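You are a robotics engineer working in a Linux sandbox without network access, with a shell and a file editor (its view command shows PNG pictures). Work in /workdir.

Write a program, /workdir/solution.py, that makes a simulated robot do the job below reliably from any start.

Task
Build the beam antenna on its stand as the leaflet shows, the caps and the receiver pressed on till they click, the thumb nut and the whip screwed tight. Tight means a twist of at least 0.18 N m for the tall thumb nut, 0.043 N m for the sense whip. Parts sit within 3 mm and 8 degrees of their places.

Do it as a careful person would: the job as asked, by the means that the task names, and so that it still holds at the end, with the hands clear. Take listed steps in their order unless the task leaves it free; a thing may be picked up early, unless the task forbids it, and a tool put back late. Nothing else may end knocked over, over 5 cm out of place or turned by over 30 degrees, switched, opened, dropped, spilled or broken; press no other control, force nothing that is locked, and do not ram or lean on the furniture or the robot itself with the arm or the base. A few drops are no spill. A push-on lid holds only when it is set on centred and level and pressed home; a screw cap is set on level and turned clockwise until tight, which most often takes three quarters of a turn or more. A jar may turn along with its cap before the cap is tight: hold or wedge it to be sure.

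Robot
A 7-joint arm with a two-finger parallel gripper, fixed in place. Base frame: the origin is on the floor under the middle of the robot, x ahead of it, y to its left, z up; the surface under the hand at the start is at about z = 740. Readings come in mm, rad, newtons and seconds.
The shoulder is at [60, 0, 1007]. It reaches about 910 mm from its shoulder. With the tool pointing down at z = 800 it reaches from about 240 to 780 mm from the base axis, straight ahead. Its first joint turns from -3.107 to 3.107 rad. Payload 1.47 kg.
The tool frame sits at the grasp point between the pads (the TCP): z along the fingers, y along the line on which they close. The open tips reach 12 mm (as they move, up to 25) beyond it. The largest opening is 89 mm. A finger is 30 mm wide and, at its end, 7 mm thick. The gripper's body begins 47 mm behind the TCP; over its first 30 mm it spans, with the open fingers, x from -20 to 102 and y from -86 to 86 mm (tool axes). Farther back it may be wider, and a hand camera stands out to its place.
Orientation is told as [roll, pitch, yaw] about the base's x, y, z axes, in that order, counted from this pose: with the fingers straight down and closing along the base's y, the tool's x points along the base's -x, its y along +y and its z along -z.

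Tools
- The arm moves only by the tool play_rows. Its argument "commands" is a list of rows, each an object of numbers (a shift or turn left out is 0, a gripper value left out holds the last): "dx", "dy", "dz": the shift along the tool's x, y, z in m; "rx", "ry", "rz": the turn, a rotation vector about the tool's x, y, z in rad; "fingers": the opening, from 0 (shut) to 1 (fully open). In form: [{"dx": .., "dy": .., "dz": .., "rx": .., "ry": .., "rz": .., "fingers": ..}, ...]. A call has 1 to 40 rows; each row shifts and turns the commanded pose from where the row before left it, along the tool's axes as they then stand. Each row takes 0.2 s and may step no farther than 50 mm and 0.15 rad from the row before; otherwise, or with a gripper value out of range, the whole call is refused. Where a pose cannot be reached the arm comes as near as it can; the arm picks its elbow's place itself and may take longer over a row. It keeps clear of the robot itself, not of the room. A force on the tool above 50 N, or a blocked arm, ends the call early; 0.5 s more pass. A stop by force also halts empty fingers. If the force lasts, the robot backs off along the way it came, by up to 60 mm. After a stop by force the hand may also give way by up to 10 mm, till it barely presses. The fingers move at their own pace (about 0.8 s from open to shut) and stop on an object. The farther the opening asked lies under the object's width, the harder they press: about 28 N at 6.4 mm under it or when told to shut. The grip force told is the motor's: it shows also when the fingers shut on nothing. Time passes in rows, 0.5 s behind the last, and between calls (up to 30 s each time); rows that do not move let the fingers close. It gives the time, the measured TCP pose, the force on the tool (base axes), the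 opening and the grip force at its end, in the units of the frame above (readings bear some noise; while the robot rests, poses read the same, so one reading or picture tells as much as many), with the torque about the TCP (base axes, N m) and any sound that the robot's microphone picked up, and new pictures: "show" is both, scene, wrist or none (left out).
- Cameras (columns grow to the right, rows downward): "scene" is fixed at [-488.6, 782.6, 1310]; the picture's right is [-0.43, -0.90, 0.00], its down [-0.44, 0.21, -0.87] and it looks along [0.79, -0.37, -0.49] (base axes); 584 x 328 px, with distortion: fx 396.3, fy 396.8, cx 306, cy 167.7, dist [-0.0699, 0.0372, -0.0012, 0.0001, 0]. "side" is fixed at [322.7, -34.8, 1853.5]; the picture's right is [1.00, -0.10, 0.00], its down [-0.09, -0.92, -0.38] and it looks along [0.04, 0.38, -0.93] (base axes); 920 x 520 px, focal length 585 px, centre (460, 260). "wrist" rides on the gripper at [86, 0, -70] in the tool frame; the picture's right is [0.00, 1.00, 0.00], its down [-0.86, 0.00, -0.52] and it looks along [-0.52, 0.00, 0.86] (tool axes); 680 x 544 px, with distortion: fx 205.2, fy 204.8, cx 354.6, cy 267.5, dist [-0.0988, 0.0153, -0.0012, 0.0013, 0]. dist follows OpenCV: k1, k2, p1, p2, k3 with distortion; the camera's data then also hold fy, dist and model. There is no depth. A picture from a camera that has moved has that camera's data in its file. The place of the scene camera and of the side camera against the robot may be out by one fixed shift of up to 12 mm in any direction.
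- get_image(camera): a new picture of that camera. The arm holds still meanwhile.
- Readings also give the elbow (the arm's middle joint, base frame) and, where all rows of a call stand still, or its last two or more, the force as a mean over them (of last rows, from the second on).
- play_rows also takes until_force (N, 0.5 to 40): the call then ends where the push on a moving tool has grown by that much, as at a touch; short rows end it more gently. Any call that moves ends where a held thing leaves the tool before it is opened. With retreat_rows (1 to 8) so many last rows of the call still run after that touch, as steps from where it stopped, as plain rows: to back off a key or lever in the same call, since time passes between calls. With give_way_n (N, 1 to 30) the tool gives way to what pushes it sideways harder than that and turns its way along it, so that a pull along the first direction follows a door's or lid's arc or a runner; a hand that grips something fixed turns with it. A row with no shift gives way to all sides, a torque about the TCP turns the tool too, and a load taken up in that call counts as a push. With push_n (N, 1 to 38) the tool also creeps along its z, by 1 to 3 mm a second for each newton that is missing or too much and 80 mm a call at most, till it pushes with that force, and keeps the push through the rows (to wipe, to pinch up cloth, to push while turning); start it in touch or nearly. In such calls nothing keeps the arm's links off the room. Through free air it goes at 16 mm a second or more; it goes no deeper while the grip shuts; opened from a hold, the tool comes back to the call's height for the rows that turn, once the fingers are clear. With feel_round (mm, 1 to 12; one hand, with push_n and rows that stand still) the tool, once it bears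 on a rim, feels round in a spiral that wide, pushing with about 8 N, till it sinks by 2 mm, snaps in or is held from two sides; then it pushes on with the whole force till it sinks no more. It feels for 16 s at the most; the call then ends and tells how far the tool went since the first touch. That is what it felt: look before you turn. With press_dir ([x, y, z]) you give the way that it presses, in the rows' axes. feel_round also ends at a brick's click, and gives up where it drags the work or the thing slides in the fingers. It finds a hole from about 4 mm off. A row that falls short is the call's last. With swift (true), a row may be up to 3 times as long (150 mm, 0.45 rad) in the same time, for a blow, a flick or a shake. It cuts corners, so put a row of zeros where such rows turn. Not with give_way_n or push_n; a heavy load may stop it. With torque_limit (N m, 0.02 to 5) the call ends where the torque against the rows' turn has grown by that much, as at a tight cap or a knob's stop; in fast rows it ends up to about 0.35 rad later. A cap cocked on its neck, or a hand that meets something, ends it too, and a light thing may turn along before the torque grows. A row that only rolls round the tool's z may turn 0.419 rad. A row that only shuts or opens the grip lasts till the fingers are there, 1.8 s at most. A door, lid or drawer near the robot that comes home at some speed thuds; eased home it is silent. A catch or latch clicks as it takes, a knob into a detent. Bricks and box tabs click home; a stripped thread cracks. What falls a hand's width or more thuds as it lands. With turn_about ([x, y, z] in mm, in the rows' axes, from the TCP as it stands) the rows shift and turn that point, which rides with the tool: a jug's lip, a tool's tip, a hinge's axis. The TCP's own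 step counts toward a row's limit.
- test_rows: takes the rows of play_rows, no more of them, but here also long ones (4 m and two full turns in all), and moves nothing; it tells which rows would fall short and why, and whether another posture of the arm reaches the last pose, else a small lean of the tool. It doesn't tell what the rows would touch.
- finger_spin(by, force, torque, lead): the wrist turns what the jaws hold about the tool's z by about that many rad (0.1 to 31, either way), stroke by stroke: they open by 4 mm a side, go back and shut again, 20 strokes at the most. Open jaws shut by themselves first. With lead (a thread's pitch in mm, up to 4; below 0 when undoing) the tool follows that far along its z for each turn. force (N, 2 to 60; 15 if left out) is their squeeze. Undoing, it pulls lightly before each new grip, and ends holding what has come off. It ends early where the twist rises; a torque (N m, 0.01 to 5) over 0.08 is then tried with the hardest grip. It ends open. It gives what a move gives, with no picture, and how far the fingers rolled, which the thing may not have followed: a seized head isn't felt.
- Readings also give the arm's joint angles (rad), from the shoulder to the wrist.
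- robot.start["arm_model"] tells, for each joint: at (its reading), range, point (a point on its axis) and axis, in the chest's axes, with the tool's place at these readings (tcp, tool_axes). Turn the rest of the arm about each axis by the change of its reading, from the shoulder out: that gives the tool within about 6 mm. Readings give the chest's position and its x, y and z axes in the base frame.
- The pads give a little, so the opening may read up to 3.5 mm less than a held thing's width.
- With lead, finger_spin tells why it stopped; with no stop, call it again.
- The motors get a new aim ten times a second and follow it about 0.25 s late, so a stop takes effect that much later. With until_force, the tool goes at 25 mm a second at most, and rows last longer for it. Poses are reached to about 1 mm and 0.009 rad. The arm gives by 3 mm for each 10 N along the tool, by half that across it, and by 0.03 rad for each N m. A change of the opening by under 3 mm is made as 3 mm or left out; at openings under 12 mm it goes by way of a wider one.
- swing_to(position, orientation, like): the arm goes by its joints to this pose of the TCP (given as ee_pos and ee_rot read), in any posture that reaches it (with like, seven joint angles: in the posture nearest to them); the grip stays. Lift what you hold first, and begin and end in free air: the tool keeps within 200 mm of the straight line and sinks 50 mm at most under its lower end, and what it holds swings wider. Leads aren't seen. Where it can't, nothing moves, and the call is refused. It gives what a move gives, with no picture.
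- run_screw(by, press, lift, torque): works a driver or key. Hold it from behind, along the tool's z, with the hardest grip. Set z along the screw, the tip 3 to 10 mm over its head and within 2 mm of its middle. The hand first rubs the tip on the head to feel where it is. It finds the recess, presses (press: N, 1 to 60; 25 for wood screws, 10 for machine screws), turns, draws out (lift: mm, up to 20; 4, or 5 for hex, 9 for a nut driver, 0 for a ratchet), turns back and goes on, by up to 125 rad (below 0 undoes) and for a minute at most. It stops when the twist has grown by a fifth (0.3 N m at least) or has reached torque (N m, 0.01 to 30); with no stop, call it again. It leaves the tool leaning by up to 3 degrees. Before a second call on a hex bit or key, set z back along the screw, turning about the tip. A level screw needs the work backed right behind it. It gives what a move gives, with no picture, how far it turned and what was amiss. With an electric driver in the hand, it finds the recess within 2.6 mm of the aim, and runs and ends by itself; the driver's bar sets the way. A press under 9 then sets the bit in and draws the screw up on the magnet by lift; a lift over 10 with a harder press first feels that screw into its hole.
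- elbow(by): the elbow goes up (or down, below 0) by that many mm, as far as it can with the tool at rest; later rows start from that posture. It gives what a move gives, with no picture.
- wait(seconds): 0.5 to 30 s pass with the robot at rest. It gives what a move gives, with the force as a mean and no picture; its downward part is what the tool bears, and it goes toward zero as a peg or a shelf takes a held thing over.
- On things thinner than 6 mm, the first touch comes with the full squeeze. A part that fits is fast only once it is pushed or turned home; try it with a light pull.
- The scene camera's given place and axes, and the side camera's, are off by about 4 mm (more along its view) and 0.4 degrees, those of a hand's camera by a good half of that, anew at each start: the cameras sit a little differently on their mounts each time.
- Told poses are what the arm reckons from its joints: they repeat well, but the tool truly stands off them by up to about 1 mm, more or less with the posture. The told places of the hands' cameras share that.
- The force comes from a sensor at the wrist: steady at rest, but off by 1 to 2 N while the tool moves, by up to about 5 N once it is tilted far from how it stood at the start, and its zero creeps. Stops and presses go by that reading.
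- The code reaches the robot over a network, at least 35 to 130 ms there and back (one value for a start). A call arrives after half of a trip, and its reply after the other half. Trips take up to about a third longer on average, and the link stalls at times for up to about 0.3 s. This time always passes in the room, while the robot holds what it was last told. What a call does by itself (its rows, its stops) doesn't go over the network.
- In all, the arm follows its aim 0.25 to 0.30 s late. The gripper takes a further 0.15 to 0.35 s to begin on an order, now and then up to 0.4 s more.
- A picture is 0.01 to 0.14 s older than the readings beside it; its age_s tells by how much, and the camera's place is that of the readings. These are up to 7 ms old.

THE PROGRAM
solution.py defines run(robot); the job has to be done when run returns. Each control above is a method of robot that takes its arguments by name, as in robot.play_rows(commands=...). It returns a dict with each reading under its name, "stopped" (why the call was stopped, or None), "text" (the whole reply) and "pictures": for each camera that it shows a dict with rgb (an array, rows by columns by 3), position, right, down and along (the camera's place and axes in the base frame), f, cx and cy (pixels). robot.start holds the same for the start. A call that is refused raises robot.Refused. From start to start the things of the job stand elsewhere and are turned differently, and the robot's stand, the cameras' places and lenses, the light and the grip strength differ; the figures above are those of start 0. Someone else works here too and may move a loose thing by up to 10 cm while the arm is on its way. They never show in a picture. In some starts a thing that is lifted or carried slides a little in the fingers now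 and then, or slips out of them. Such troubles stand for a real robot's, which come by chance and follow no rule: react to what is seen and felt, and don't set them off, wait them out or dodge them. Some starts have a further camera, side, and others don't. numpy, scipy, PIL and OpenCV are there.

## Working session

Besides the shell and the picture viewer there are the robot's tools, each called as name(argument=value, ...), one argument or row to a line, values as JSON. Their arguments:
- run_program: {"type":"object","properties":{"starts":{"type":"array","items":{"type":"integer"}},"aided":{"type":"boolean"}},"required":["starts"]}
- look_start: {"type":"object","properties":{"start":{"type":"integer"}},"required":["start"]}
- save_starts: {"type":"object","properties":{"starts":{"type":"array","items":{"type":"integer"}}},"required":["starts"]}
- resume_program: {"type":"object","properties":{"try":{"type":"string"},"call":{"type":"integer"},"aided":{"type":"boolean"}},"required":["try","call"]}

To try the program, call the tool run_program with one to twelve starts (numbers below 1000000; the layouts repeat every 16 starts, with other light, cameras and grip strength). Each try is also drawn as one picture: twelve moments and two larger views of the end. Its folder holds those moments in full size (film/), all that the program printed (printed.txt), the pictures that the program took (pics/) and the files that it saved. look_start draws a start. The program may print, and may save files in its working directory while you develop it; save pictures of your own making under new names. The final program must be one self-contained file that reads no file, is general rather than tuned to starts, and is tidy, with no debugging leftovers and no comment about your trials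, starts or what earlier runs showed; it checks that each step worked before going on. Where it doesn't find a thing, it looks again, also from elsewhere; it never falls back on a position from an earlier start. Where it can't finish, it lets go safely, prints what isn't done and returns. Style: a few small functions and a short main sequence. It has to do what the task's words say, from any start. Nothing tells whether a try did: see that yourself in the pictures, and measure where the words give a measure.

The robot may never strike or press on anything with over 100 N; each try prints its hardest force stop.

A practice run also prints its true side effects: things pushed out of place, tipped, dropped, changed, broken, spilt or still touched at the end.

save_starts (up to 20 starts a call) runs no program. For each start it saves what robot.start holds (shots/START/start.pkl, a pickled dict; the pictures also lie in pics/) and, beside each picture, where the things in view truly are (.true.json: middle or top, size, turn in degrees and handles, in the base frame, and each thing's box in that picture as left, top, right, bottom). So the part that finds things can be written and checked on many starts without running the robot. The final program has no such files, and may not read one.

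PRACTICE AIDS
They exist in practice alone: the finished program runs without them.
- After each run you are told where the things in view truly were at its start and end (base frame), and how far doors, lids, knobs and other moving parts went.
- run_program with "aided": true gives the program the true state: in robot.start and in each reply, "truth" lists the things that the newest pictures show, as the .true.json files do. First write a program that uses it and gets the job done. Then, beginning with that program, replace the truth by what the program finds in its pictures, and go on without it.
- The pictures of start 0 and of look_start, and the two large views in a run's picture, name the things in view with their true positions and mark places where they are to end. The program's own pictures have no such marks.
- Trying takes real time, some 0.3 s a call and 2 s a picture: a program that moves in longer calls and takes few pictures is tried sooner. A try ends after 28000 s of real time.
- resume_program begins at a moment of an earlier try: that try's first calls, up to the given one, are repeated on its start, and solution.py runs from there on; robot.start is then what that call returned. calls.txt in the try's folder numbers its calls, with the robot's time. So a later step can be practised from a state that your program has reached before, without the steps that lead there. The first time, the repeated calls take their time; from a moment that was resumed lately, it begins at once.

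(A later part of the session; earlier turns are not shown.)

View /workdir/runs/002_start14/pics/000_wrist.png

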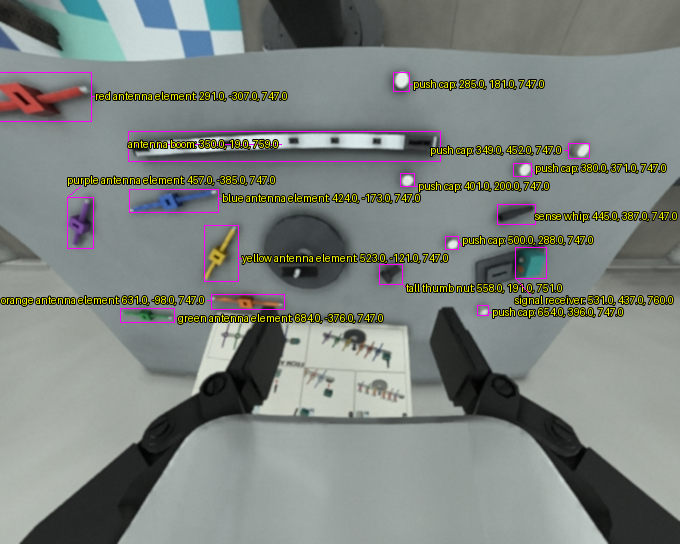

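View /workdir/runs/002_start14/pics/000_scene.png

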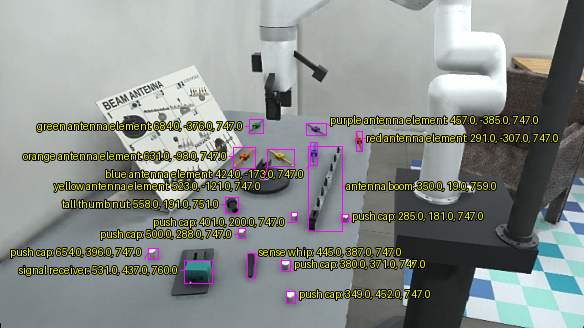

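```bash
mkdir -p /workdir/dev; cd /workdir; cat > dev/base.py <<'E'
import numpy as np, cv2, pickle
from scipy.spatial.transform import Rotation as Rot
R0 = np.diag([-1.0, 1.0, -1.0])
def rot(v): return Rot.from_rotvec(np.asarray(v,float)).as_matrix()
def R_of(rpy): return Rot.from_euler('xyz', rpy).as_matrix() @ R0
def rpy_of(R): return Rot.from_matrix(R @ R0).as_euler('xyz')
def down(yaw, pitch=0.0, roll=0.0): return R_of([roll, pitch, yaw])
class Arm:
    def __init__(s, robot):
        s.r = robot; s.take(robot.start); s.p, s.R = s.mp.copy(), s.mR.copy(); s.n=0; s.log=[]
    def take(s, rep):
        s.rep = rep; s.mp = np.array(rep['ee_pos'], float); s.mR = R_of(rep['ee_rot']); return rep
    def rows(s, p, R, step=45, ang=0.14, fingers=None):
        p=np.asarray(p,float)
        rv = Rot.from_matrix(s.R.T @ R).as_rotvec()
        n = int(max(1, np.ceil(np.linalg.norm(p - s.p) / step), np.ceil(np.linalg.norm(rv) / ang)))
        out = []
        for i in range(n):
            d = (s.R @ rot(rv * i / n)).T @ (p - s.p) / n / 1000
            row = dict(zip(('dx', 'dy', 'dz', 'rx', 'ry', 'rz'), map(float, (*d, *(rv / n)))))
            if fingers is not None: row['fingers'] = fingers
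            out.append(row)
        return out
    def move(s, p, R=None, step=45, ang=0.14, fingers=None, **kw):
        R = s.R if R is None else R
        rows = s.rows(p, R, step, ang, fingers)
        for i in range(0, len(rows), 40):
            rep = s.take(s.r.play_rows(commands=rows[i:i + 40], **kw))
        s.p, s.R = np.asarray(p, float), R
        print('move', np.round(p,1), np.round(s.mp-p,1), np.round(Rot.from_matrix(s.mR@R.T).as_rotvec(),4), rep['stopped'], rep['force'], rep['joint angles'], rep['time_s'])
        return rep
    def swing(s,p,R,like=None):
        kw={} if like is None else dict(like=list(map(float,like)))
        rep=s.take(s.r.swing_to(position=list(map(float,p)),orientation=list(map(float,rpy_of(R))),**kw))
        s.p, s.R = np.asarray(p, float), R
        print('swing', np.round(p,1), np.round(s.mp-p,1), np.round(Rot.from_matrix(s.mR@R.T).as_rotvec(),4), rep['stopped'], rep['force'], rep['joint angles'], rep['time_s'])
        return rep
    def shot(s, name, cam='wrist'):
        rep = s.r.get_image(camera=cam)
        pickle.dump(rep, open(name + '.pkl', 'wb'))
        return rep
E
cat > dev/e1.py <<'E'
def run(robot):
    a = Arm(robot)
    T = {t['name']: t for t in robot.start['truth']}
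    print(robot.start['truth'])
    rep=a.move([420,150,1000], down(0), fingers=0.0)
    print(rep['text'])
    rep=a.shot('ov0'); print(rep.keys()); print(rep['text'])
    a.move([420,150,1000], down(0), fingers=1.0)
    a.shot('ov1')
    # boom (start 1)
    for i,y in enumerate((300,200,107,0,-90)):
        a.move([343+40,y,810], down(0)); a.shot(f'boom{i}')
    a.move([400,100,900], down(0))
    a.move([520,100,900], down(0)); a.shot('st0')
    a.move([520,100,860], down(0)); a.shot('st1')
    a.move([423+30,131,860], down(0))
    a.move([423+30,131,800], down(0)); a.shot('nut0')
    a.move([423+30,131,850], down(0))
    a.move([303+30,363,850], down(0))
    a.move([303+30,363,790], down(0)); a.shot('whip0')
    a.move([483+30,519,850], down(0))
    a.move([483+30,519,800], down(0)); a.shot('rec0')
    a.move([570,400,850], down(0))
    a.move([570,400,800], down(0)); a.shot('jig0')
    a.move([570,400,900], down(0))
    a.move([390+30,-250,900], down(0))
    a.move([390+30,-250,790], down(0)); a.shot('el0')
    a.move([390+30,-250,900], down(0))
E
cat dev/base.py dev/e1.py > solution.py
```

```text
(no output)
```

run_program(
  starts=[1],
  aided=true,
)

```text
start 1: the program ran to its end; ended at 41 s after 37 calls; force stops 0; side effects: none; picture: runs/003_start1/film.png
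truly, at the start (base frame, mm): antenna boom middle [343.0, 107.0, 759.0], turned -91.0 degrees; blue antenna element middle [508.0, -281.0, 747.0], turned -180.0 degrees; red antenna element middle [277.0, -250.0, 747.0], turned 170.0 degrees; orange antenna element middle [388.0, -24.0, 747.0], turned -1.0 degrees; yellow antenna element middle [593.0, -312.0, 747.0], turned -140.0 degrees; green antenna element middle [549.0, -103.0, 747.0], turned -63.0 degrees; purple antenna element middle [390.0, -250.0, 747.0], turned -18.0 degrees; tall thumb nut middle [423.0, 131.0, 751.0], turned -83.0 degrees; push cap middle [516.0, 228.0, 747.0], turned 87.0 degrees; push cap middle [285.0, 91.0, 747.0], turned -78.0 degrees; push cap middle [390.0, 280.0, 747.0], turned -149.0 degrees; push cap middle [525.0, 296.0, 747.0], turned 83.0 degrees; push cap middle [448.0, 282.0, 747.0], turned -142.0 degrees; push cap middle [726.0, 323.0, 747.0], turned -9.0 degrees; signal receiver middle [483.0, 519.0, 756.0], turned 52.0 degrees; sense whip middle [303.0, 363.0, 747.0], turned 159.0 degrees
truly, at the end (base frame, mm): antenna boom middle [343.0, 107.0, 759.0], turned -91.0 degrees; blue antenna element middle [508.0, -281.0, 747.0], turned -180.0 degrees; red antenna element middle [277.0, -250.0, 747.0], turned 170.0 degrees; orange antenna element middle [388.0, -24.0, 747.0], turned -1.0 degrees; yellow antenna element middle [593.0, -312.0, 747.0], turned -140.0 degrees; green antenna element middle [549.0, -103.0, 747.0], turned -63.0 degrees; purple antenna element middle [390.0, -250.0, 747.0], turned -18.0 degrees; tall thumb nut middle [423.0, 131.0, 751.0], turned -83.0 degrees; push cap middle [516.0, 228.0, 747.0], turned 87.0 degrees; push cap middle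 [285.0, 91.0, 747.0], turned -78.0 degrees; push cap middle [390.0, 280.0, 747.0], turned -149.0 degrees; push cap middle [525.0, 296.0, 747.0], turned 83.0 degrees; push cap middle [448.0, 282.0, 747.0], turned -142.0 degrees; push cap middle [726.0, 323.0, 747.0], turned -9.0 degrees; signal receiver middle [483.0, 519.0, 756.0], turned 52.0 degrees; sense whip middle [303.0, 363.0, 747.0], turned 159.0 degrees
] None [0.2, -0.4, -0.2] [-1.381, -1.073, 1.422, 2.651, 1.199, 1.206, 2.283] 12.6
move [383 -90 810] [0.3 0.4 0.5] [0.002 0.    0.002] None [0.0, -0.3, 0.0] [-1.686, -1.002, 1.445, 2.613, 1.162, 1.148, 2.035] 13.8
move [400 100 900] [ 0.  -0.2  0.3] [-0.002  0.     0.   ] None [0.0, -0.2, 0.0] [-1.18, -1.164, 1.201, 2.454, 1.035, 1.475, 2.597] 16.4
move [520 100 900] [-0.1  0.4 -0.2] [-0.002 -0.     0.002] None [-0.5, 0.0, 0.1] [-1.606, -1.061, 1.45, 2.058, 1.063, 1.435, 2.621] 18.5
move [520 100 860] [-0.9  0.1  0.3] [-0.002  0.002  0.002] None [0.2, 0.0, 0.3] [-1.62, -1.087, 1.532, 2.1, 1.127, 1.365, 2.601] 19.4
move [453 131 860] [-0.3 -0.3  0. ] [-0.002 -0.004 -0.   ] None [0.0, -0.3, 0.0] [-1.333, -1.122, 1.424, 2.306, 1.14, 1.37, 2.653] 20.7
move [453 131 800] [-0.5 -0.1 -0.2] [-0.002  0.002  0.   ] None [-0.1, -0.1, -0.1] [-1.381, -1.143, 1.592, 2.337, 1.264, 1.265, 2.618] 21.8
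move [453 131 850] [-0.4  0.7  0.3] [-0.002 -0.002  0.002] None [0.1, -0.5, 0.3] [-1.34, -1.127, 1.45, 2.311, 1.161, 1.358, 2.648] 23.0
move [333 363 850] [ 18.5 -38.8  -1.4] [-0.007  0.005  0.008] None [0.0, -0.5, 0.3] [-1.025, -1.721, 1.264, 2.197, 1.506, 1.911, 3.065] 25.5
move [333 363 790] [ 17.1 -38.7  42. ] [-0.0071  0.0069  0.018 ] None [-0.1, -0.4, 0.4] [-1.004, -1.735, 1.306, 2.215, 1.536, 1.887, 3.061] 26.4
move [513 519 850] [-159.4 -191.4  -16.6] [-0.0071  0.0069  0.026 ] None [0.0, -0.5, 0.1] [-1.021, -1.747, 1.295, 2.197, 1.546, 1.902, 3.058] 27.6
move [513 519 800] [-161.1 -191.5   15. ] [-0.0142  0.0138  0.0351] None [-0.1, 0.0, 0.3] [-0.991, -1.691, 1.37, 2.206, 1.532, 1.815, 3.058] 28.4
move [570 400 850] [-157.1 -189.2   15.7] [-0.0122  0.0118  0.0351] None [-0.1, -0.4, 0.3] [-1.243, -1.606, 1.264, 2.264, 1.381, 1.836, 2.721] 30.1
move [570 400 800] [-157.5 -189.    15.7] [-0.0142  0.0118  0.0351] None [-0.4, 0.0, 0.2] [-1.21, -1.66, 1.382, 2.306, 1.492, 1.775, 2.731] 31.1
move [570 400 900] [-156.8 -188.3   16.4] [-0.0142  0.0098  0.0351] None [-0.2, 0.1, 0.0] [-1.281, -1.546, 1.152, 2.194, 1.278, 1.895, 2.717] 32.7
move [ 420 -250  900] [-133.5 -192.1   25.4] [-0.0142  0.0118  0.0351] None [0.3, 0.0, 0.3] [-2.969, -0.881, 1.532, 1.95, 0.899, 1.346, 1.391] 37.2
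move [ 420 -250  790] [-134.8 -193.9   25.5] [-0.0142  0.0118  0.0351] None [0.2, -0.1, 0.1] [-3.056, -0.972, 1.763, 2.044, 1.075, 1.145, 1.314] 39.2
move [ 420 -250  900] [-133.9 -192.4   25.8] [-0.0162  0.0117  0.0351] None [0.1, 0.4, 0.1] [-2.967, -0.864, 1.539, 1.951, 0.883, 1.332, 1.398] 40.6
```

```bash
cd /workdir; ls runs/003_start1 runs/003_start1/*/ | head -90; cut -c1-600 runs/003_start1/printed.txt | head -50; head -20 runs/003_start1/calls.txt | cut -c1-200
```

```text
runs/003_start1:
boom0.pkl
boom1.pkl
boom2.pkl
boom3.pkl
boom4.pkl
calls.txt
el0.pkl
film
film.png
jig0.pkl
nut0.pkl
ov0.pkl
ov1.pkl
pics
printed.txt
rec0.pkl
solution.py
st0.pkl
st1.pkl
whip0.pkl

runs/003_start1/film/:
00_0s.png
01_8s.png
02_8s.png
03_13s.png
04_18s.png
05_18s.png
06_26s.png
07_26s.png
08_31s.png
09_37s.png
10_37s.png
11_41s.png

runs/003_start1/pics/:
000_scene.json
000_scene.png
000_side.json
000_side.png
000_wrist.json
000_wrist.png
002_wrist.json
002_wrist.png
004_wrist.json
004_wrist.png
007_wrist.json
007_wrist.png
009_wrist.json
009_wrist.png
011_wrist.json
011_wrist.png
014_wrist.json
014_wrist.png
016_wrist.json
016_wrist.png
020_wrist.json
020_wrist.png
022_wrist.json
022_wrist.png
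025_wrist.json
025_wrist.png
030_wrist.json
030_wrist.png
033_wrist.json
033_wrist.png
037_wrist.json
037_wrist.png
042_wrist.json
042_wrist.png
[{'name': 'antenna boom', 'centre': [343.0, 107.0, 759.0], 'size': [432.0, 16.0, 38.0], 'yaw': -91.0, 'tilt': 0, 'foot_top_z': [740.0, 778.0]}, {'name': 'blue antenna element', 'centre': [508.0, -281.0, 747.0], 'size': [22.0, 176.0, 14.0], 'yaw': -180.0, 'tilt': 0, 'foot_top_z': [740.0, 754.0]}, {'name': 'red antenna element', 'centre': [277.0, -250.0, 747.0], 'size': [22.0, 164.0, 14.0], 'yaw': 170.0, 'tilt': 0, 'foot_top_z': [740.0, 754.0]}, {'name': 'orange antenna element', 'centre': [388.0, -24.0, 747.0], 'size': [22.0, 154.0, 14.0], 'yaw': -1.0, 'tilt': 0, 'foot_top_z': [740.0, 754.0]}, 
move [ 420  150 1000] [0.6 0.4 0.3] [-0.007  0.    -0.002] None [0.4, -0.1, 0.2] [-0.862, -0.641, 1.019, 2.203, 0.543, 1.347, 3.065] 2.7
time_s: 2.7
ee_pos: [420.6, 150.4, 1000.3]
ee_rot: [-0.007, 0.0, -0.002]
force: [0.4, -0.1, 0.2]
torque: [0.03, 0.05, 0.0]
opening: 0.0
finger_force: 18.5
joint angles: [-0.862, -0.641, 1.019, 2.203, 0.543, 1.347, 3.065]
elbow: [-6.0, 145.2, 1258.1]
joints allow a turn about the tool's z of: [0.524, -6.283]
chest position: [0.1, 0.1, 1007.1]
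chest axes: [[1.0, 0.0, 0.0], [0.0, 1.0, 0.0], [0.0, 0.0, 1.0]]
dict_keys(['stopped', 'text', 'taken', 'truth', 'pictures'])
taken
move [ 420  150 1000] [0.4 0.2 0.5] [-0.003  0.    -0.002] None [-0.1, -0.1, 0.2] [-0.859, -0.639, 1.016, 2.204, 0.543, 1.347, 3.065] 4.7
move [383 300 810] [0.  0.  0.9] [-0.003  0.    -0.002] None [-0.1, 0.0, 0.0] [-1.026, -1.183, 1.581, 2.232, 1.262, 1.328, 3.067] 7.5
move [383 200 810] [0.6 0.5 0.2] [-0.002  0.     0.   ] None [-0.2, 0.0, 0.1] [-1.037, -1.162, 1.51, 2.449, 1.257, 1.297, 2.831] 9.7
move [383 107 810] [-0.4  0.8 -0.2] [0.002 0.    0.002] None [0.3, -0.1, 0.0] [-1.131, -1.133, 1.452, 2.588, 1.236, 1.262, 2.588] 11.2
move [383   0 810] [ 0.1 -0.1  0. ] [0.002 0.    0.002] None [0.2, -0.4, -0.2] [-1.381, -1.073, 1.422, 2.651, 1.199, 1.206, 2.283] 12.6
move [383 -90 810] [0.3 0.4 0.5] [0.002 0.    0.002] None [0.0, -0.3, 0.0] [-1.686, -1.002, 1.445, 2.613, 1.162, 1.148, 2.035] 13.8
move [400 100 900] [ 0.  -0.2  0.3] [-0.002  0.     0.   ] None [0.0, -0.2, 0.0] [-1.18, -1.164, 1.201, 2.454, 1.035, 1.475, 2.597] 16.4
move [520 100 900] [-0.1  0.4 -0.2] [-0.002 -0.     0.002] None [-0.5, 0.0, 0.1] [-1.606, -1.061, 1.45, 2.058, 1.063, 1.435, 2.621] 18.5
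move [520 100 860] [-0.9  0.1  0.3] [-0.002  0.002  0.002] None [0.2, 0.0, 0.3] [-1.62, -1.087, 1.532, 2.1, 1.127, 1.365, 2.601] 19.4
move [453 131 860] [-0.3 -0.3  0. ] [-0.002 -0.004 -0.   ] None [0.0, -0.3, 0.0] [-1.333, -1.122, 1.424, 2.306, 1.14, 1.37, 2.653] 20.7
move [453 131 800] [-0.5 -0.1 -0.2] [-0.002  0.002  0.   ] None [-0.1, -0.1, -0.1] [-1.381, -1.143, 1.592, 2.337, 1.264, 1.265, 2.618] 21.8
move [453 131 850] [-0.4  0.7  0.3] [-0.002 -0.002  0.002] None [0.1, -0.5, 0.3] [-1.34, -1.127, 1.45, 2.311, 1.161, 1.358, 2.648] 23.0
move [333 363 850] [ 18.5 -38.8  -1.4] [-0.007  0.005  0.008] None [0.0, -0.5, 0.3] [-1.025, -1.721, 1.264, 2.197, 1.506, 1.911, 3.065] 25.5
move [333 363 790] [ 17.1 -38.7  42. ] [-0.0071  0.0069  0.018 ] None [-0.1, -0.4, 0.4] [-1.004, -1.735, 1.306, 2.215, 1.536, 1.887, 3.061] 26.4
move [513 519 850] [-159.4 -191.4  -16.6] [-0.0071  0.0069  0.026 ] None [0.0, -0.5, 0.1] [-1.021, -1.747, 1.295, 2.197, 1.546, 1.902, 3.058] 27.6
move [513 519 800] [-161.1 -191.5   15. ] [-0.0142  0.0138  0.0351] None [-0.1, 0.0, 0.3] [-0.991, -1.691, 1.37, 2.206, 1.532, 1.815, 3.058] 28.4
move [570 400 850] [-157.1 -189.2   15.7] [-0.0122  0.0118  0.0351] None [-0.1, -0.4, 0.3] [-1.243, -1.606, 1.264, 2.264, 1.381, 1.836, 2.721] 30.1
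move [570 400 800] [-157.5 -189.    15.7] [-0.0142  0.0118  0.0351] None [-0.4, 0.0, 0.2] [-1.21, -1.66, 1.382, 2.306, 1.492, 1.775, 2.731] 31.1
move [570 400 900] [-156.8 -188.3   16.4] [-0.0142  0.0098  0.0351] None [-0.2, 0.1, 0.0] [-1.281, -1.546, 1.152, 2.194, 1.278, 1.895, 2.717] 32.7
move [ 420 -250  900] [-133.5 -192.1   25.4] [-0.0142  0.0118  0.0351] None [0.3, 0.0, 0.3] [-2.969, -0.881, 1.532, 1.95, 0.899, 1.346, 1.391] 37.2
move [ 420 -250  790] [-134.8 -193.9   25.5] [-0.0142  0.0118  0.0351] None [0.2, -0.1, 0.1] [-3.056, -0.972, 1.763, 2.044, 1.075, 1.145, 1.314] 39.2
move [ 420 -250  900] [-133.9 -192.4   25.8] [-0.0162  0.0117  0.0351] None [0.1, 0.4, 0.1] [-2.967, -0.864, 1.539, 1.951, 0.883, 1.332, 1.398] 40.6
1 2.7 s play_rows
2 2.8 s get_image
3 4.7 s play_rows
4 4.8 s get_image
5 7.5 s play_rows
6 7.7 s get_image
7 9.7 s play_rows
8 9.9 s get_image
9 11.2 s play_rows
10 11.3 s get_image
11 12.6 s play_rows
12 12.7 s get_image
13 13.8 s play_rows
14 13.9 s get_image
15 16.4 s play_rows
16 18.5 s play_rows
17 18.6 s get_image
18 19.4 s play_rows
19 19.6 s get_image
20 20.7 s play_rows
```

View /workdir/runs/003_start1/film.png

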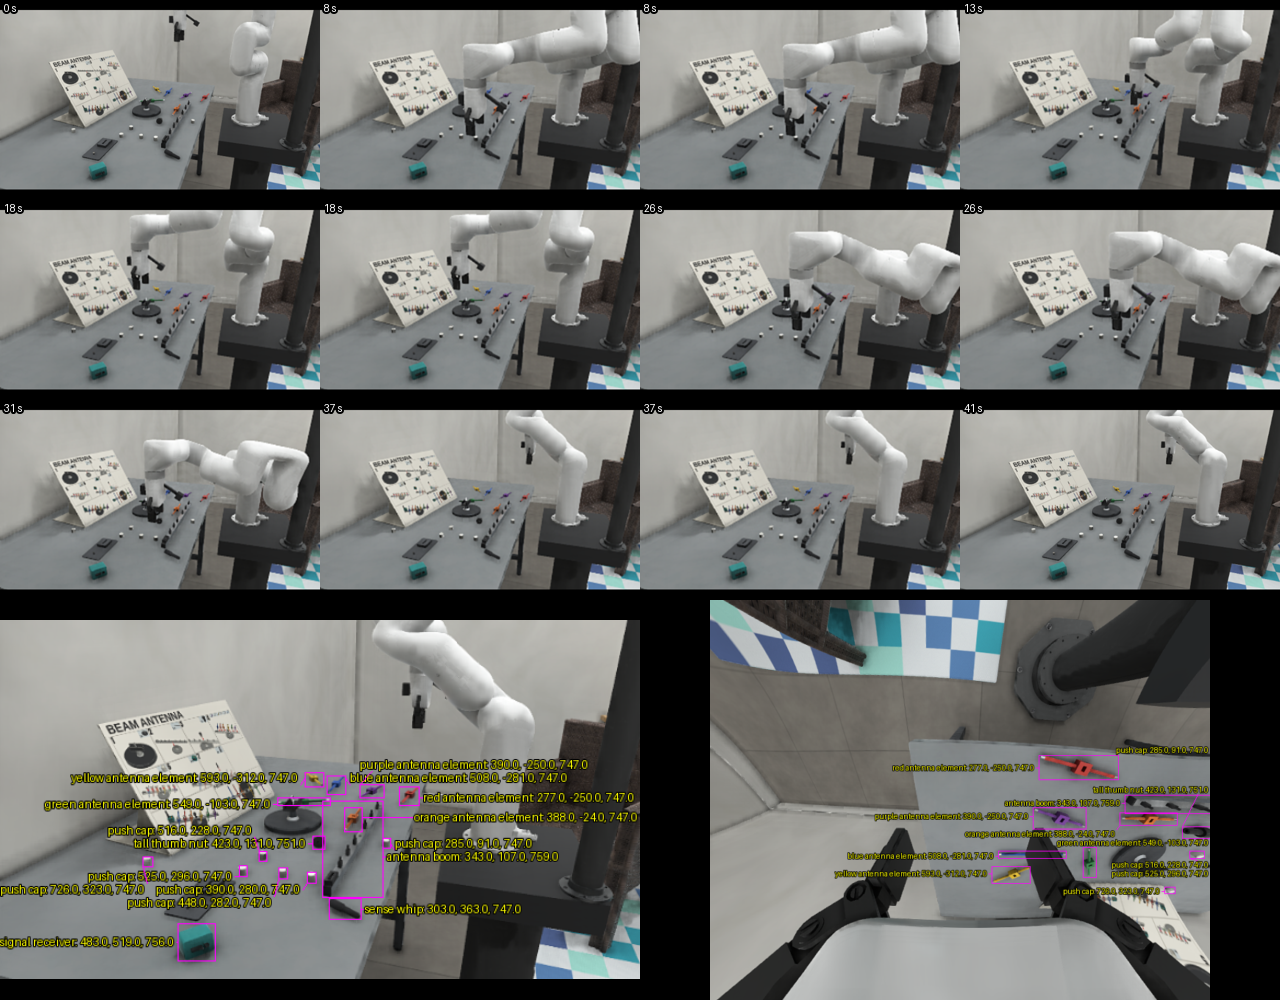

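```bash
cd /workdir; cat > dev/mont.py <<'E'
import sys,pickle,cv2,numpy as np
# usage: mont.py out dir cols scale x0,y0,x1,y1 names...
out,d,cols,sc,box=sys.argv[1:6]; cols=int(cols); sc=float(sc); x0,y0,x1,y1=map(int,box.split(','))
ims=[]
for n in sys.argv[6:]:
    if n.endswith('.png'): im=cv2.imread(f'{d}/{n}')
    else:
        r=pickle.load(open(f'{d}/{n}.pkl','rb')); p=list(r['pictures'].values())[0] if 'pictures' in r else r
        im=p['rgb'][:,:,::-1].copy()
    im=cv2.resize(im[y0:y1,x0:x1],None,fx=sc,fy=sc,interpolation=cv2.INTER_CUBIC)
    cv2.putText(im,n,(4,14),0,0.5,(0,255,255),1); ims.append(im)
while len(ims)%cols: ims.append(np.zeros_like(ims[0]))
cv2.imwrite(out,np.vstack([np.hstack(ims[i:i+cols]) for i in range(0,len(ims),cols)]))
E
python3 dev/mont.py /tmp/v.png runs/003_start1 2 1.3 0,0,680,450 ov0 boom0 boom2 boom4 st0 st1
```

```text
(no output)
```

View /tmp/v.png

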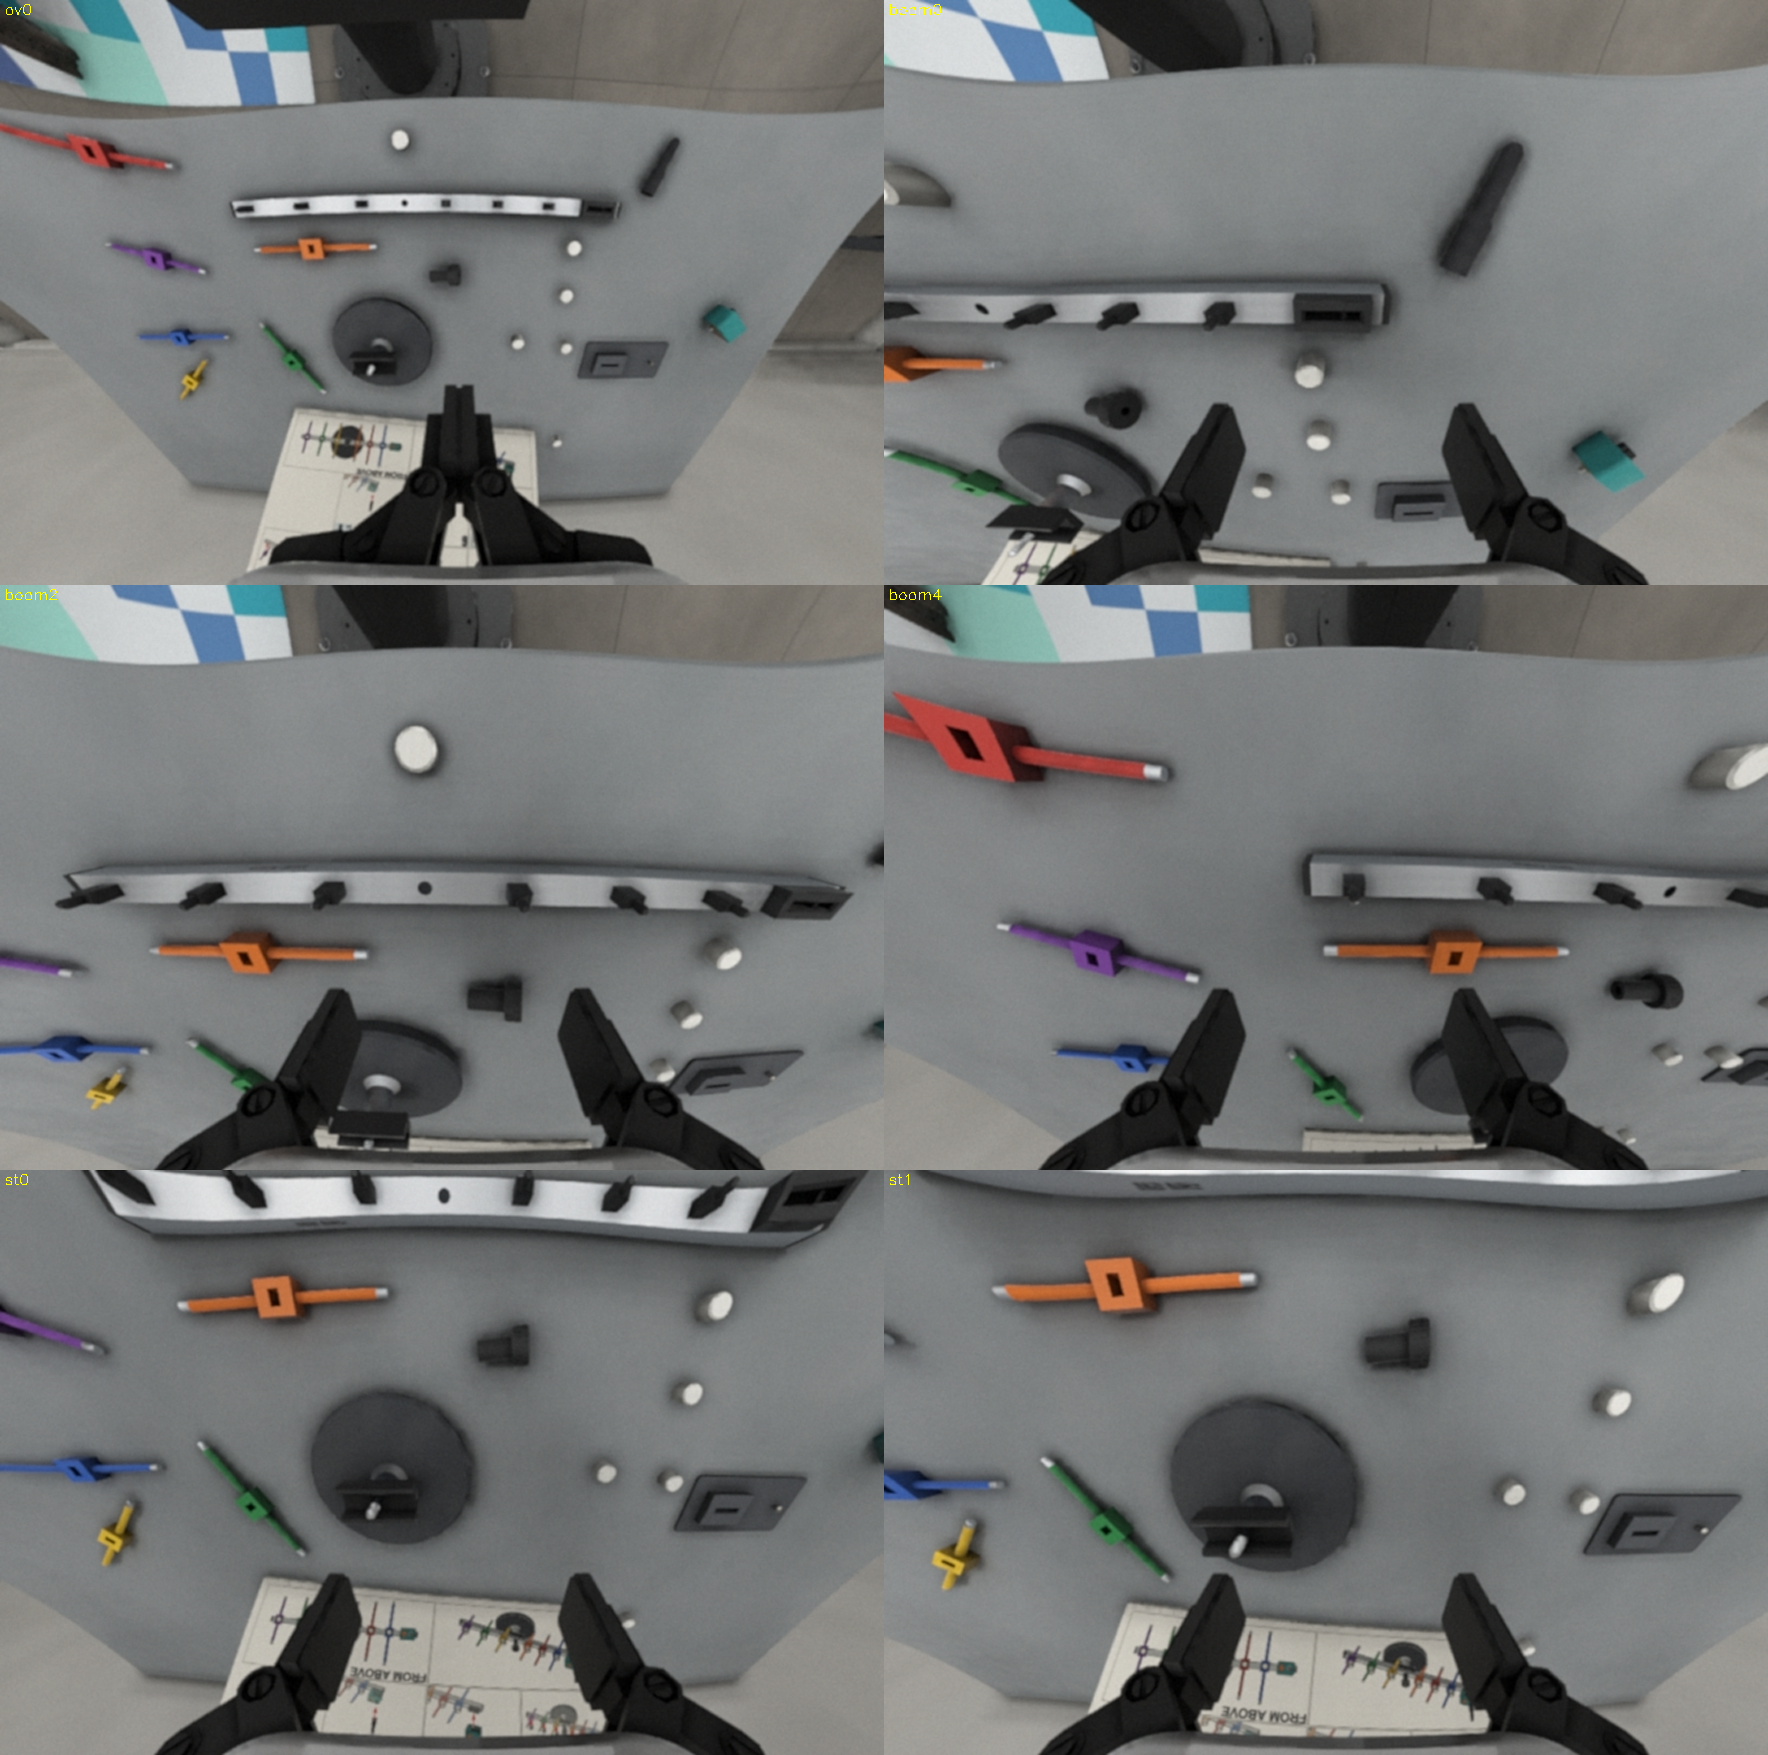

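```bash
cd /workdir; cat > dev/kin.py <<'E'
class Kin:
    def __init__(s, start):
        m = start['arm_model']
        C = np.array(start['chest axes'], float).T; c = np.array(start['chest position'], float)
        s.at = np.array(m['at']); s.lo, s.hi = np.array(m['range']).T
        s.pt = np.array(m['point']) @ C.T + c
        s.ax = np.array(m['axis']) @ C.T; s.ax /= np.linalg.norm(s.ax, axis=1)[:, None]
        s.tcp = C @ m['tcp'] + c; s.Rt = C @ np.array(m['tool_axes']).T
    def fk(s, q):
        R, t, pts, axs = np.eye(3), np.zeros(3), [], []
        for a, p, Rj in zip(s.ax, s.pt, Rot.from_rotvec(s.ax * (q - s.at)[:, None]).as_matrix()):
            pts.append(R @ p + t); axs.append(R @ a)
            t = t + R @ (p - Rj @ p); R = R @ Rj
        return R @ s.tcp + t, R @ s.Rt, np.array(pts), np.array(axs)
    def ik(s, p, R, margin=0.12):
        best = None
        b = np.arctan2(p[1]-s.pt[0][1], p[0]-s.pt[0][0])
        for q7 in (-2.1, 0, 2.1):
            q = np.array([b, 0.2, 0, 1.6, 0, 1.2, q7])
            for it in range(60):
                fp, fR, pts, axs = s.fk(q)
                e = np.r_[(p - fp) / 300, Rot.from_matrix(R @ fR.T).as_rotvec()]
                J = np.vstack([np.cross(axs, fp - pts).T / 300, axs.T])
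                Ji = J.T @ np.linalg.inv(J @ J.T + 1e-3 * np.eye(6))
                dq = Ji @ e + (it < 45) * (np.eye(7) - Ji @ J) @ (-0.5 * q * [0, 0, 1, 0, 0.1, 0, 0])
                q = np.clip(q + dq * min(1, 0.4 / np.abs(dq).max()), s.lo + margin, s.hi - margin)
            if np.linalg.norm(e) < 2e-3:
                cost = q[2] ** 2 + 0.1 * q[4] ** 2 + 0.02 * q[6] ** 2
                if best is None or cost < best[0]: best = cost, q
        return None if best is None else best[1]
E
cat > /tmp/t.py <<'E'
exec(open('dev/base.py').read()); exec(open('dev/kin.py').read())
import time
np.set_printoptions(precision=2,suppress=True,linewidth=150)
st=pickle.load(open('shots/1/start.pkl','rb')); k=Kin(st)
print(k.fk(np.zeros(7)))
t=time.time()
for x in (280,400,520,700,760,780,800,850,900,930):
    print(x,[ (p,k.ik(np.array([x,0,765.]),down(np.pi,p))) for p in (0,0.4,0.8,-0.4,-0.8) if k.ik(np.array([x,0,765.]),down(np.pi,p)) is not None][:2])
print(time.time()-t)
for p in (0.8,1.2,1.57,-0.8,-1.2,-1.57):
  for yaw in (np.pi,np.pi/2,0.3):
    R=down(yaw,p); print(p,yaw,R[:,2],R[:,0],k.ik(np.array([520,0,850.]),R))
E
python3 /tmp/t.py
```

```text
(array([ -40.92,    0.15, 1889.41]), array([[-1., -0., -0.],
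       [ 0., -1.,  0.],
       [-0.,  0.,  1.]]), array([[  60.1 ,    0.08, 1007.1 ],
       [  60.1 ,    0.08, 1007.1 ],
       [  60.04,    0.07, 1300.07],
       [ 112.6 ,    0.04, 1300.1 ],
       [  35.11,    0.08, 1642.63],
       [  35.11,    0.08, 1642.63],
       [ -40.86,    0.15, 1739.61]]), array([[ 0.,  0.,  1.],
       [ 0.,  1.,  0.],
       [-0.,  0.,  1.],
       [ 0.,  1., -0.],
       [-0., -0.,  1.],
       [ 0.,  1., -0.],
       [-0.,  0.,  1.]]))
280 [(-0.4, array([ 0.  , -0.06,  0.  ,  2.78, -0.  ,  0.82, -0.  ])), (-0.8, array([ 0.  ,  0.29, -0.  ,  2.43, -0.  ,  1.22, -0.  ]))]
400 [(0, array([ 0.  ,  0.03, -0.  ,  2.72, -0.  ,  0.39, -0.  ])), (0.4, array([ 0.  ,  0.05,  0.  ,  3.01, -0.  , -0.31, -0.  ]))]
520 [(0, array([ 0.  ,  0.33, -0.  ,  2.28, -0.  ,  0.53, -0.  ])), (0.4, array([ 0.  ,  0.28, -0.  ,  2.6 , -0.  , -0.14, -0.  ]))]
700 [(0, array([ 0.  ,  0.82, -0.  ,  1.44, -0.  ,  0.88, -0.  ])), (0.4, array([ 0.  ,  0.66, -0.  ,  1.9 , -0.  ,  0.18,  0.  ]))]
760 [(0, array([ 0.  ,  1.08, -0.  ,  0.96, -0.  ,  1.1 , -0.  ])), (0.4, array([ 0.  ,  0.82, -0.  ,  1.6 , -0.  ,  0.32,  0.  ]))]
780 [(0, array([ 0.  ,  1.25, -0.  ,  0.65, -0.  ,  1.24, -0.  ])), (0.4, array([ 0.  ,  0.88, -0.  ,  1.49, -0.  ,  0.37,  0.  ]))]
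800 [(0.4, array([ 0.  ,  0.95, -0.  ,  1.36, -0.  ,  0.43,  0.  ])), (0.8, array([ 0.  ,  0.94, -0.  ,  1.66, -0.  , -0.26, -0.  ]))]
850 [(0.4, array([ 0.  ,  1.17, -0.  ,  0.94, -0.  ,  0.63, -0.  ])), (0.8, array([ 0.  ,  1.08, -0.  ,  1.38, -0.  , -0.12, -0.  ]))]
900 [(0.8, array([ 0.  ,  1.28, -0.  ,  0.97, -0.  ,  0.08, -0.  ]))]
930 []
3.7089145183563232
0.8 3.141592653589793 [ 0.72 -0.   -0.7 ] [ 0.7  -0.    0.72] [ 0.    0.14  0.    2.82 -0.   -0.62 -0.  ]
0.8 1.5707963267948966 [-0.   -0.72 -0.7 ] [-0.   -0.7   0.72] [ 0.35  0.33 -0.02  2.08 -0.81  1.19  2.39]
0.8 0.3 [-0.69 -0.21 -0.7 ] [-0.67 -0.21  0.72] None
1.2 3.141592653589793 [ 0.93 -0.   -0.36] [ 0.36 -0.    0.93] [ 0.    0.6   0.    2.78 -0.   -1.44 -0.  ]
1.2 1.5707963267948966 [-0.   -0.93 -0.36] [-0.   -0.36  0.93] [ 0.49  0.56 -0.03  1.94 -0.98  1.51  2.57]
1.2 0.3 [-0.89 -0.28 -0.36] [-0.35 -0.11  0.93] None
1.57 3.141592653589793 [ 1. -0. -0.] [ 0. -0.  1.] None
1.57 1.5707963267948966 [-0. -1. -0.] [ 0. -0.  1.] [ 0.57  0.81 -0.05  1.79 -1.09  1.81  2.65]
1.57 0.3 [-0.96 -0.3  -0.  ] [-0. -0.  1.] None
-0.8 3.141592653589793 [-0.72  0.   -0.7 ] [ 0.7  -0.   -0.72] [ 0.    0.8  -0.    1.28 -0.    1.87 -0.  ]
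-0.8 1.5707963267948966 [ 0.    0.72 -0.7 ] [-0.   -0.7  -0.72] [-0.35  0.33  0.02  2.08  0.81  1.19  0.75]
-0.8 0.3 [ 0.69  0.21 -0.7 ] [-0.67 -0.21 -0.72] [-0.34  0.19  0.02  2.72 -0.8  -0.62 -2.91]
-1.2 3.141592653589793 [-0.93  0.   -0.36] [ 0.36 -0.   -0.93] None
-1.2 1.5707963267948966 [ 0.    0.93 -0.36] [-0.   -0.36 -0.93] [-0.49  0.56  0.03  1.94  0.98  1.51  0.57]
-1.2 0.3 [ 0.89  0.28 -0.36] [-0.35 -0.11 -0.93] [-0.17  0.04  0.    2.72  2.56  0.87  0.22]
-1.57 3.141592653589793 [-1.  0. -0.] [ 0. -0. -1.] None
-1.57 1.5707963267948966 [ 0.  1. -0.] [ 0. -0. -1.] [-0.57  0.81  0.05  1.79  1.09  1.81  0.49]
-1.57 0.3 [ 0.96  0.3  -0.  ] [-0. -0. -1.] [-0.36  0.34  0.05  2.77  2.52  1.53  0.01]
```

```bash
cd /workdir; cat > dev/cam.py <<'E'
class Cam:
    def __init__(s, pic):
        s.rgb = pic['rgb']; s.p = np.array(pic['position'], float)
        U,_,Vt = np.linalg.svd(np.array([pic['right'], pic['down'], pic['along']], float)); s.R=U@Vt
        s.K = np.array([[pic['f'], 0, pic['cx']], [0, pic.get('fy', pic['f']), pic['cy']], [0, 0, 1]])
        s.d = np.array(pic.get('dist', np.zeros(5)), float)
    def px(s, P):
        P=np.asarray(P,float); c = (P - s.p) @ s.R.T
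        x, y = c[..., 0] / c[..., 2], c[..., 1] / c[..., 2]; r2 = x * x + y * y
        k1, k2, p1, p2, k3 = s.d; g = 1 + r2 * (k1 + r2 * (k2 + r2 * k3))
        return np.stack([s.K[0, 0] * (x * g + 2 * p1 * x * y + p2 * (r2 + 2 * x * x)) + s.K[0, 2],
                         s.K[1, 1] * (y * g + p1 * (r2 + 2 * y * y) + 2 * p2 * x * y) + s.K[1, 2]], -1)
    def ray(s, uv):
        uv = np.asarray(uv, float)
        n = cv2.undistortPointsIter(uv.reshape(-1, 1, 2), s.K, s.d, None, None, (3, 50, 1e-8)).reshape(-1, 2)
        d = np.c_[n, np.ones(len(n))] @ s.R
        return (d / np.linalg.norm(d, axis=1)[:, None]).reshape(uv.shape[:-1] + (3,))
    def at(s, uv, z):
        d = s.ray(uv); return s.p + d * ((z - s.p[2]) / d[..., 2])[..., None]
def load(f):
    r=pickle.load(open(f,'rb')); return Cam(list(r['pictures'].values())[0])
def tri(obs):
    A=np.zeros((3,3)); b=np.zeros(3)
    for c,uv in obs:
        d=c.ray(uv); M=np.eye(3)-np.outer(d,d); A+=M; b+=M@c.p
    return np.linalg.solve(A,b)
E
cat > dev/all.py <<'E'
for f in ('base','kin','cam'): exec(open(f'/workdir/dev/{f}.py').read())
np.set_printoptions(precision=2,suppress=True,linewidth=150)
E
cat > /tmp/t.py <<'E'
exec(open('dev/all.py').read())
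a=load('runs/003_start1/st0.pkl'); b=load('runs/003_start1/st1.pkl'); c=load('runs/003_start1/ov0.pkl')
print(tri([(a,np.array([372,343])/1.3),(b,np.array([1236-884,1550-1170])/1.3),(c,np.array([370,371])/1.3)]))
print(tri([(a,np.array([780,338])/1.3),(b,np.array([1704-884,1530-1170])/1.3),(c,np.array([652,363])/1.3)]))
print(tri([(a,np.array([728,340])/1.3),(b,np.array([1645-884,1532-1170])/1.3),(c,np.array([611,365])/1.3)]))
print(a.at(np.array([[278,410],[640,440]])/1.3,740))
E
python3 /tmp/t.py
```

```text
[523.62  39.07 815.24]
[553.69 437.52 753.73]
[554.47 370.41 756.15]
[[ 665.12 -130.71  740.  ]
 [ 721.59  345.29  740.  ]]
```

```bash
cd /workdir; cat > dev/e2.py <<'E'
def run(robot):
    a = Arm(robot); k = Kin(robot.start)
    def view(name, tgt, az, pitch, camz, off):
        # camera stands at azimuth az from the target, off mm away
        R = down(np.radians(az) + np.pi, pitch)
        cam = np.array([tgt[0] + off * np.cos(np.radians(az)), tgt[1] + off * np.sin(np.radians(az)), camz])
        p = cam - R @ [86, 0, -70]
        up = np.array([p[0], p[1], 900.])
        q = k.ik(up, R, 0.06); q2 = k.ik(p, R, 0.06)
        if q is None or q2 is None: print('no ik', name); return
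        try: a.swing(up, R, q)
        except robot.Refused as e: print(name, e); return
        a.p,a.R=a.mp,a.mR
        a.move(p, R); a.shot(name); a.move(up, R)
    a.move(a.p+[0,0,-60])
    for az in (0, 100, -100): view(f'st{az}', (523.6, 39), az, -0.75, 850, 55)
    view('sttop', (523.6, 39), 90, -0.3, 885, 0)
    view('stlow', (523.6, 39), 90, -0.8, 835, 75)
    for az in (0, 90, 150, -90): view(f'rec{az}', (483, 519), az, -0.75, 808, 45)
    view('rectop', (483, 519), 90, 0, 852, 5)
    for az in (0, 100, -80): view(f'nut{az}', (423, 131), az, -0.75, 810, 35)
    for az in (0, 70, 159, -21): view(f'whip{az}', (303, 363), az, -0.75, 800, 50)
    for az in (0, 90): view(f'jig{az}', (554, 405), az, -0.7, 805, 35)
    view('sock', (346, 295), 0, -0.75, 805, 35)
    view('socktop', (346, 295), 90, -0.3, 835, 0)
    view('post', (344, 160), 0, -0.75, 805, 40)
    view('post2', (340, -90), -90, -0.75, 808, 40)
    view('el', (508, -281), 0, -0.6, 803, 15)
    view('cap', (516, 228), 0, -0.75, 792, 30)
E
cat dev/base.py dev/kin.py dev/e2.py > solution.py
```

```text
(no output)
```

run_program(
  starts=[1],
)

```text
start 1: the program ran to its end; ended at 116 s after 89 calls; force stops 0; side effects: none; picture: runs/004_start1/film.png
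truly, at the start (base frame, mm): antenna boom middle [343.0, 107.0, 759.0], turned -91.0 degrees; blue antenna element middle [508.0, -281.0, 747.0], turned -180.0 degrees; red antenna element middle [277.0, -250.0, 747.0], turned 170.0 degrees; orange antenna element middle [388.0, -24.0, 747.0], turned -1.0 degrees; yellow antenna element middle [593.0, -312.0, 747.0], turned -140.0 degrees; green antenna element middle [549.0, -103.0, 747.0], turned -63.0 degrees; purple antenna element middle [390.0, -250.0, 747.0], turned -18.0 degrees; tall thumb nut middle [423.0, 131.0, 751.0], turned -83.0 degrees; push cap middle [516.0, 228.0, 747.0], turned 87.0 degrees; push cap middle [285.0, 91.0, 747.0], turned -78.0 degrees; push cap middle [390.0, 280.0, 747.0], turned -149.0 degrees; push cap middle [525.0, 296.0, 747.0], turned 83.0 degrees; push cap middle [448.0, 282.0, 747.0], turned -142.0 degrees; push cap middle [726.0, 323.0, 747.0], turned -9.0 degrees; signal receiver middle [483.0, 519.0, 756.0], turned 52.0 degrees; sense whip middle [303.0, 363.0, 747.0], turned 159.0 degrees
truly, at the end (base frame, mm): antenna boom middle [343.0, 107.0, 759.0], turned -91.0 degrees; blue antenna element middle [508.0, -281.0, 747.0], turned -180.0 degrees; red antenna element middle [277.0, -250.0, 747.0], turned 170.0 degrees; orange antenna element middle [388.0, -24.0, 747.0], turned -1.0 degrees; yellow antenna element middle [593.0, -312.0, 747.0], turned -140.0 degrees; green antenna element middle [549.0, -103.0, 747.0], turned -63.0 degrees; purple antenna element middle [390.0, -250.0, 747.0], turned -18.0 degrees; tall thumb nut middle [423.0, 131.0, 751.0], turned -83.0 degrees; push cap middle [516.0, 228.0, 747.0], turned 87.0 degrees; push cap middle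 [285.0, 91.0, 747.0], turned -78.0 degrees; push cap middle [390.0, 280.0, 747.0], turned -149.0 degrees; push cap middle [525.0, 296.0, 747.0], turned 83.0 degrees; push cap middle [448.0, 282.0, 747.0], turned -142.0 degrees; push cap middle [726.0, 323.0, 747.0], turned -9.0 degrees; signal receiver middle [483.0, 519.0, 756.0], turned 52.0 degrees; sense whip middle [303.0, 363.0, 747.0], turned 159.0 degrees
5
move [270.4 295.  812.4] [0.6 0.2 0.2] [-0.0015 -0.      0.0018] None [0.0, 0.1, -0.1] [0.651, 0.354, 0.03, 2.128, 0.449, 1.312, 0.417] 89.5
move [270.4 295.  900. ] [-0.2  0.2 -0.3] [-0.     -0.006  -0.0006] None [-0.4, -0.3, 0.5] [0.637, 0.183, 0.033, 2.08, 0.429, 1.508, 0.503] 90.8
swing [346.  192.2 900. ] [ 0.1 -0.6  0.1] [ 0.      0.     -0.0002] None [-0.1, -0.2, 0.2] [0.646, -0.18, 0.077, 2.421, -0.234, 1.114, -0.724] 93.0
move [346.  192.2 793.5] [-0.4  1.  -0.7] [-0.005   0.0019  0.0012] None [0.0, 0.3, -0.2] [0.625, 0.066, 0.082, 2.515, -0.333, 0.792, -0.602] 94.3
move [346.  192.2 900. ] [-0.8  0.4 -0.7] [-0.     -0.0019  0.0004] None [0.1, -0.1, -0.1] [0.628, -0.18, 0.098, 2.423, -0.232, 1.11, -0.723] 95.7
swing [273.4 160.  900. ] [0.3 0.  0.1] [ 0.0015 -0.001  -0.005 ] None [0.3, 0.2, 0.3] [0.424, -0.012, -0.028, 2.313, 0.269, 1.552, 0.295] 97.8
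move [273.4 160.  812.4] [-0.7 -0.7 -0.2] [ 0.      0.004  -0.0004] None [-0.3, 0.6, -0.2] [0.424, 0.18, -0.016, 2.379, 0.288, 1.306, 0.227] 98.8
move [273.4 160.  900. ] [-0.7 -0.3  0.2] [ 0.0029 -0.003   0.0079] None [0.0, 0.4, 0.4] [0.415, -0.016, -0.014, 2.314, 0.264, 1.55, 0.288] 100.0
swing [340.  -19.4 900. ] [-0.2 -0.4  0.2] [ 0.002  -0.0022 -0.0038] None [-0.1, 0.4, 0.1] [-0.522, -0.269, -0.037, 2.611, 0.637, 1.312, 0.686] 102.0
move [340.  -19.4 815.4] [-0.8  0.4 -0.5] [0.002  0.0022 0.0033] None [0.2, 0.6, -0.1] [-0.49, -0.026, -0.03, 2.655, 0.731, 1.082, 0.504] 103.1
move [340.  -19.4 900. ] [ 0.4  0.8 -0.4] [-0.006  -0.0015  0.0018] None [-0.3, 0.0, 0.4] [-0.503, -0.271, -0.045, 2.611, 0.63, 1.304, 0.693] 104.3
swing [ 412.5 -281.   900. ] [0.1 0.1 0.4] [-0.      0.002   0.0036] None [-0.7, 0.2, -0.1] [-0.469, 0.422, -0.058, 1.693, -0.267, 1.56, -0.456] 106.5
move [ 412.5 -281.   793.8] [ 0.   0.1 -0.7] [ 0.0025 -0.     -0.0073] None [-0.4, 0.0, 0.3] [-0.513, 0.583, -0.021, 1.77, -0.283, 1.333, -0.382] 107.9
move [ 412.5 -281.   900. ] [ 0.2  0.4 -0.7] [ 0.0033 -0.003  -0.0058] None [-0.1, 0.2, 0.2] [-0.499, 0.421, -0.026, 1.693, -0.271, 1.56, -0.445] 109.4
swing [435.4 228.  900. ] [-0.2 -1.   0.2] [ 0.     -0.001   0.0016] None [-0.3, 0.3, 0.0] [0.37, 0.536, 0.026, 1.555, 0.257, 1.752, 0.349] 112.2
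move [435.4 228.  799.4] [-0.2  0.9 -0.2] [ 0.     -0.001   0.0016] None [-0.1, 0.6, 0.1] [0.375, 0.682, 0.03, 1.623, 0.253, 1.543, 0.304] 114.2
move [435.4 228.  900. ] [-0.6  1.4 -0.9] [-0.0015  0.002  -0.0002] None [-0.4, 0.9, 0.4] [0.363, 0.541, 0.038, 1.55, 0.257, 1.752, 0.358] 116.4
```

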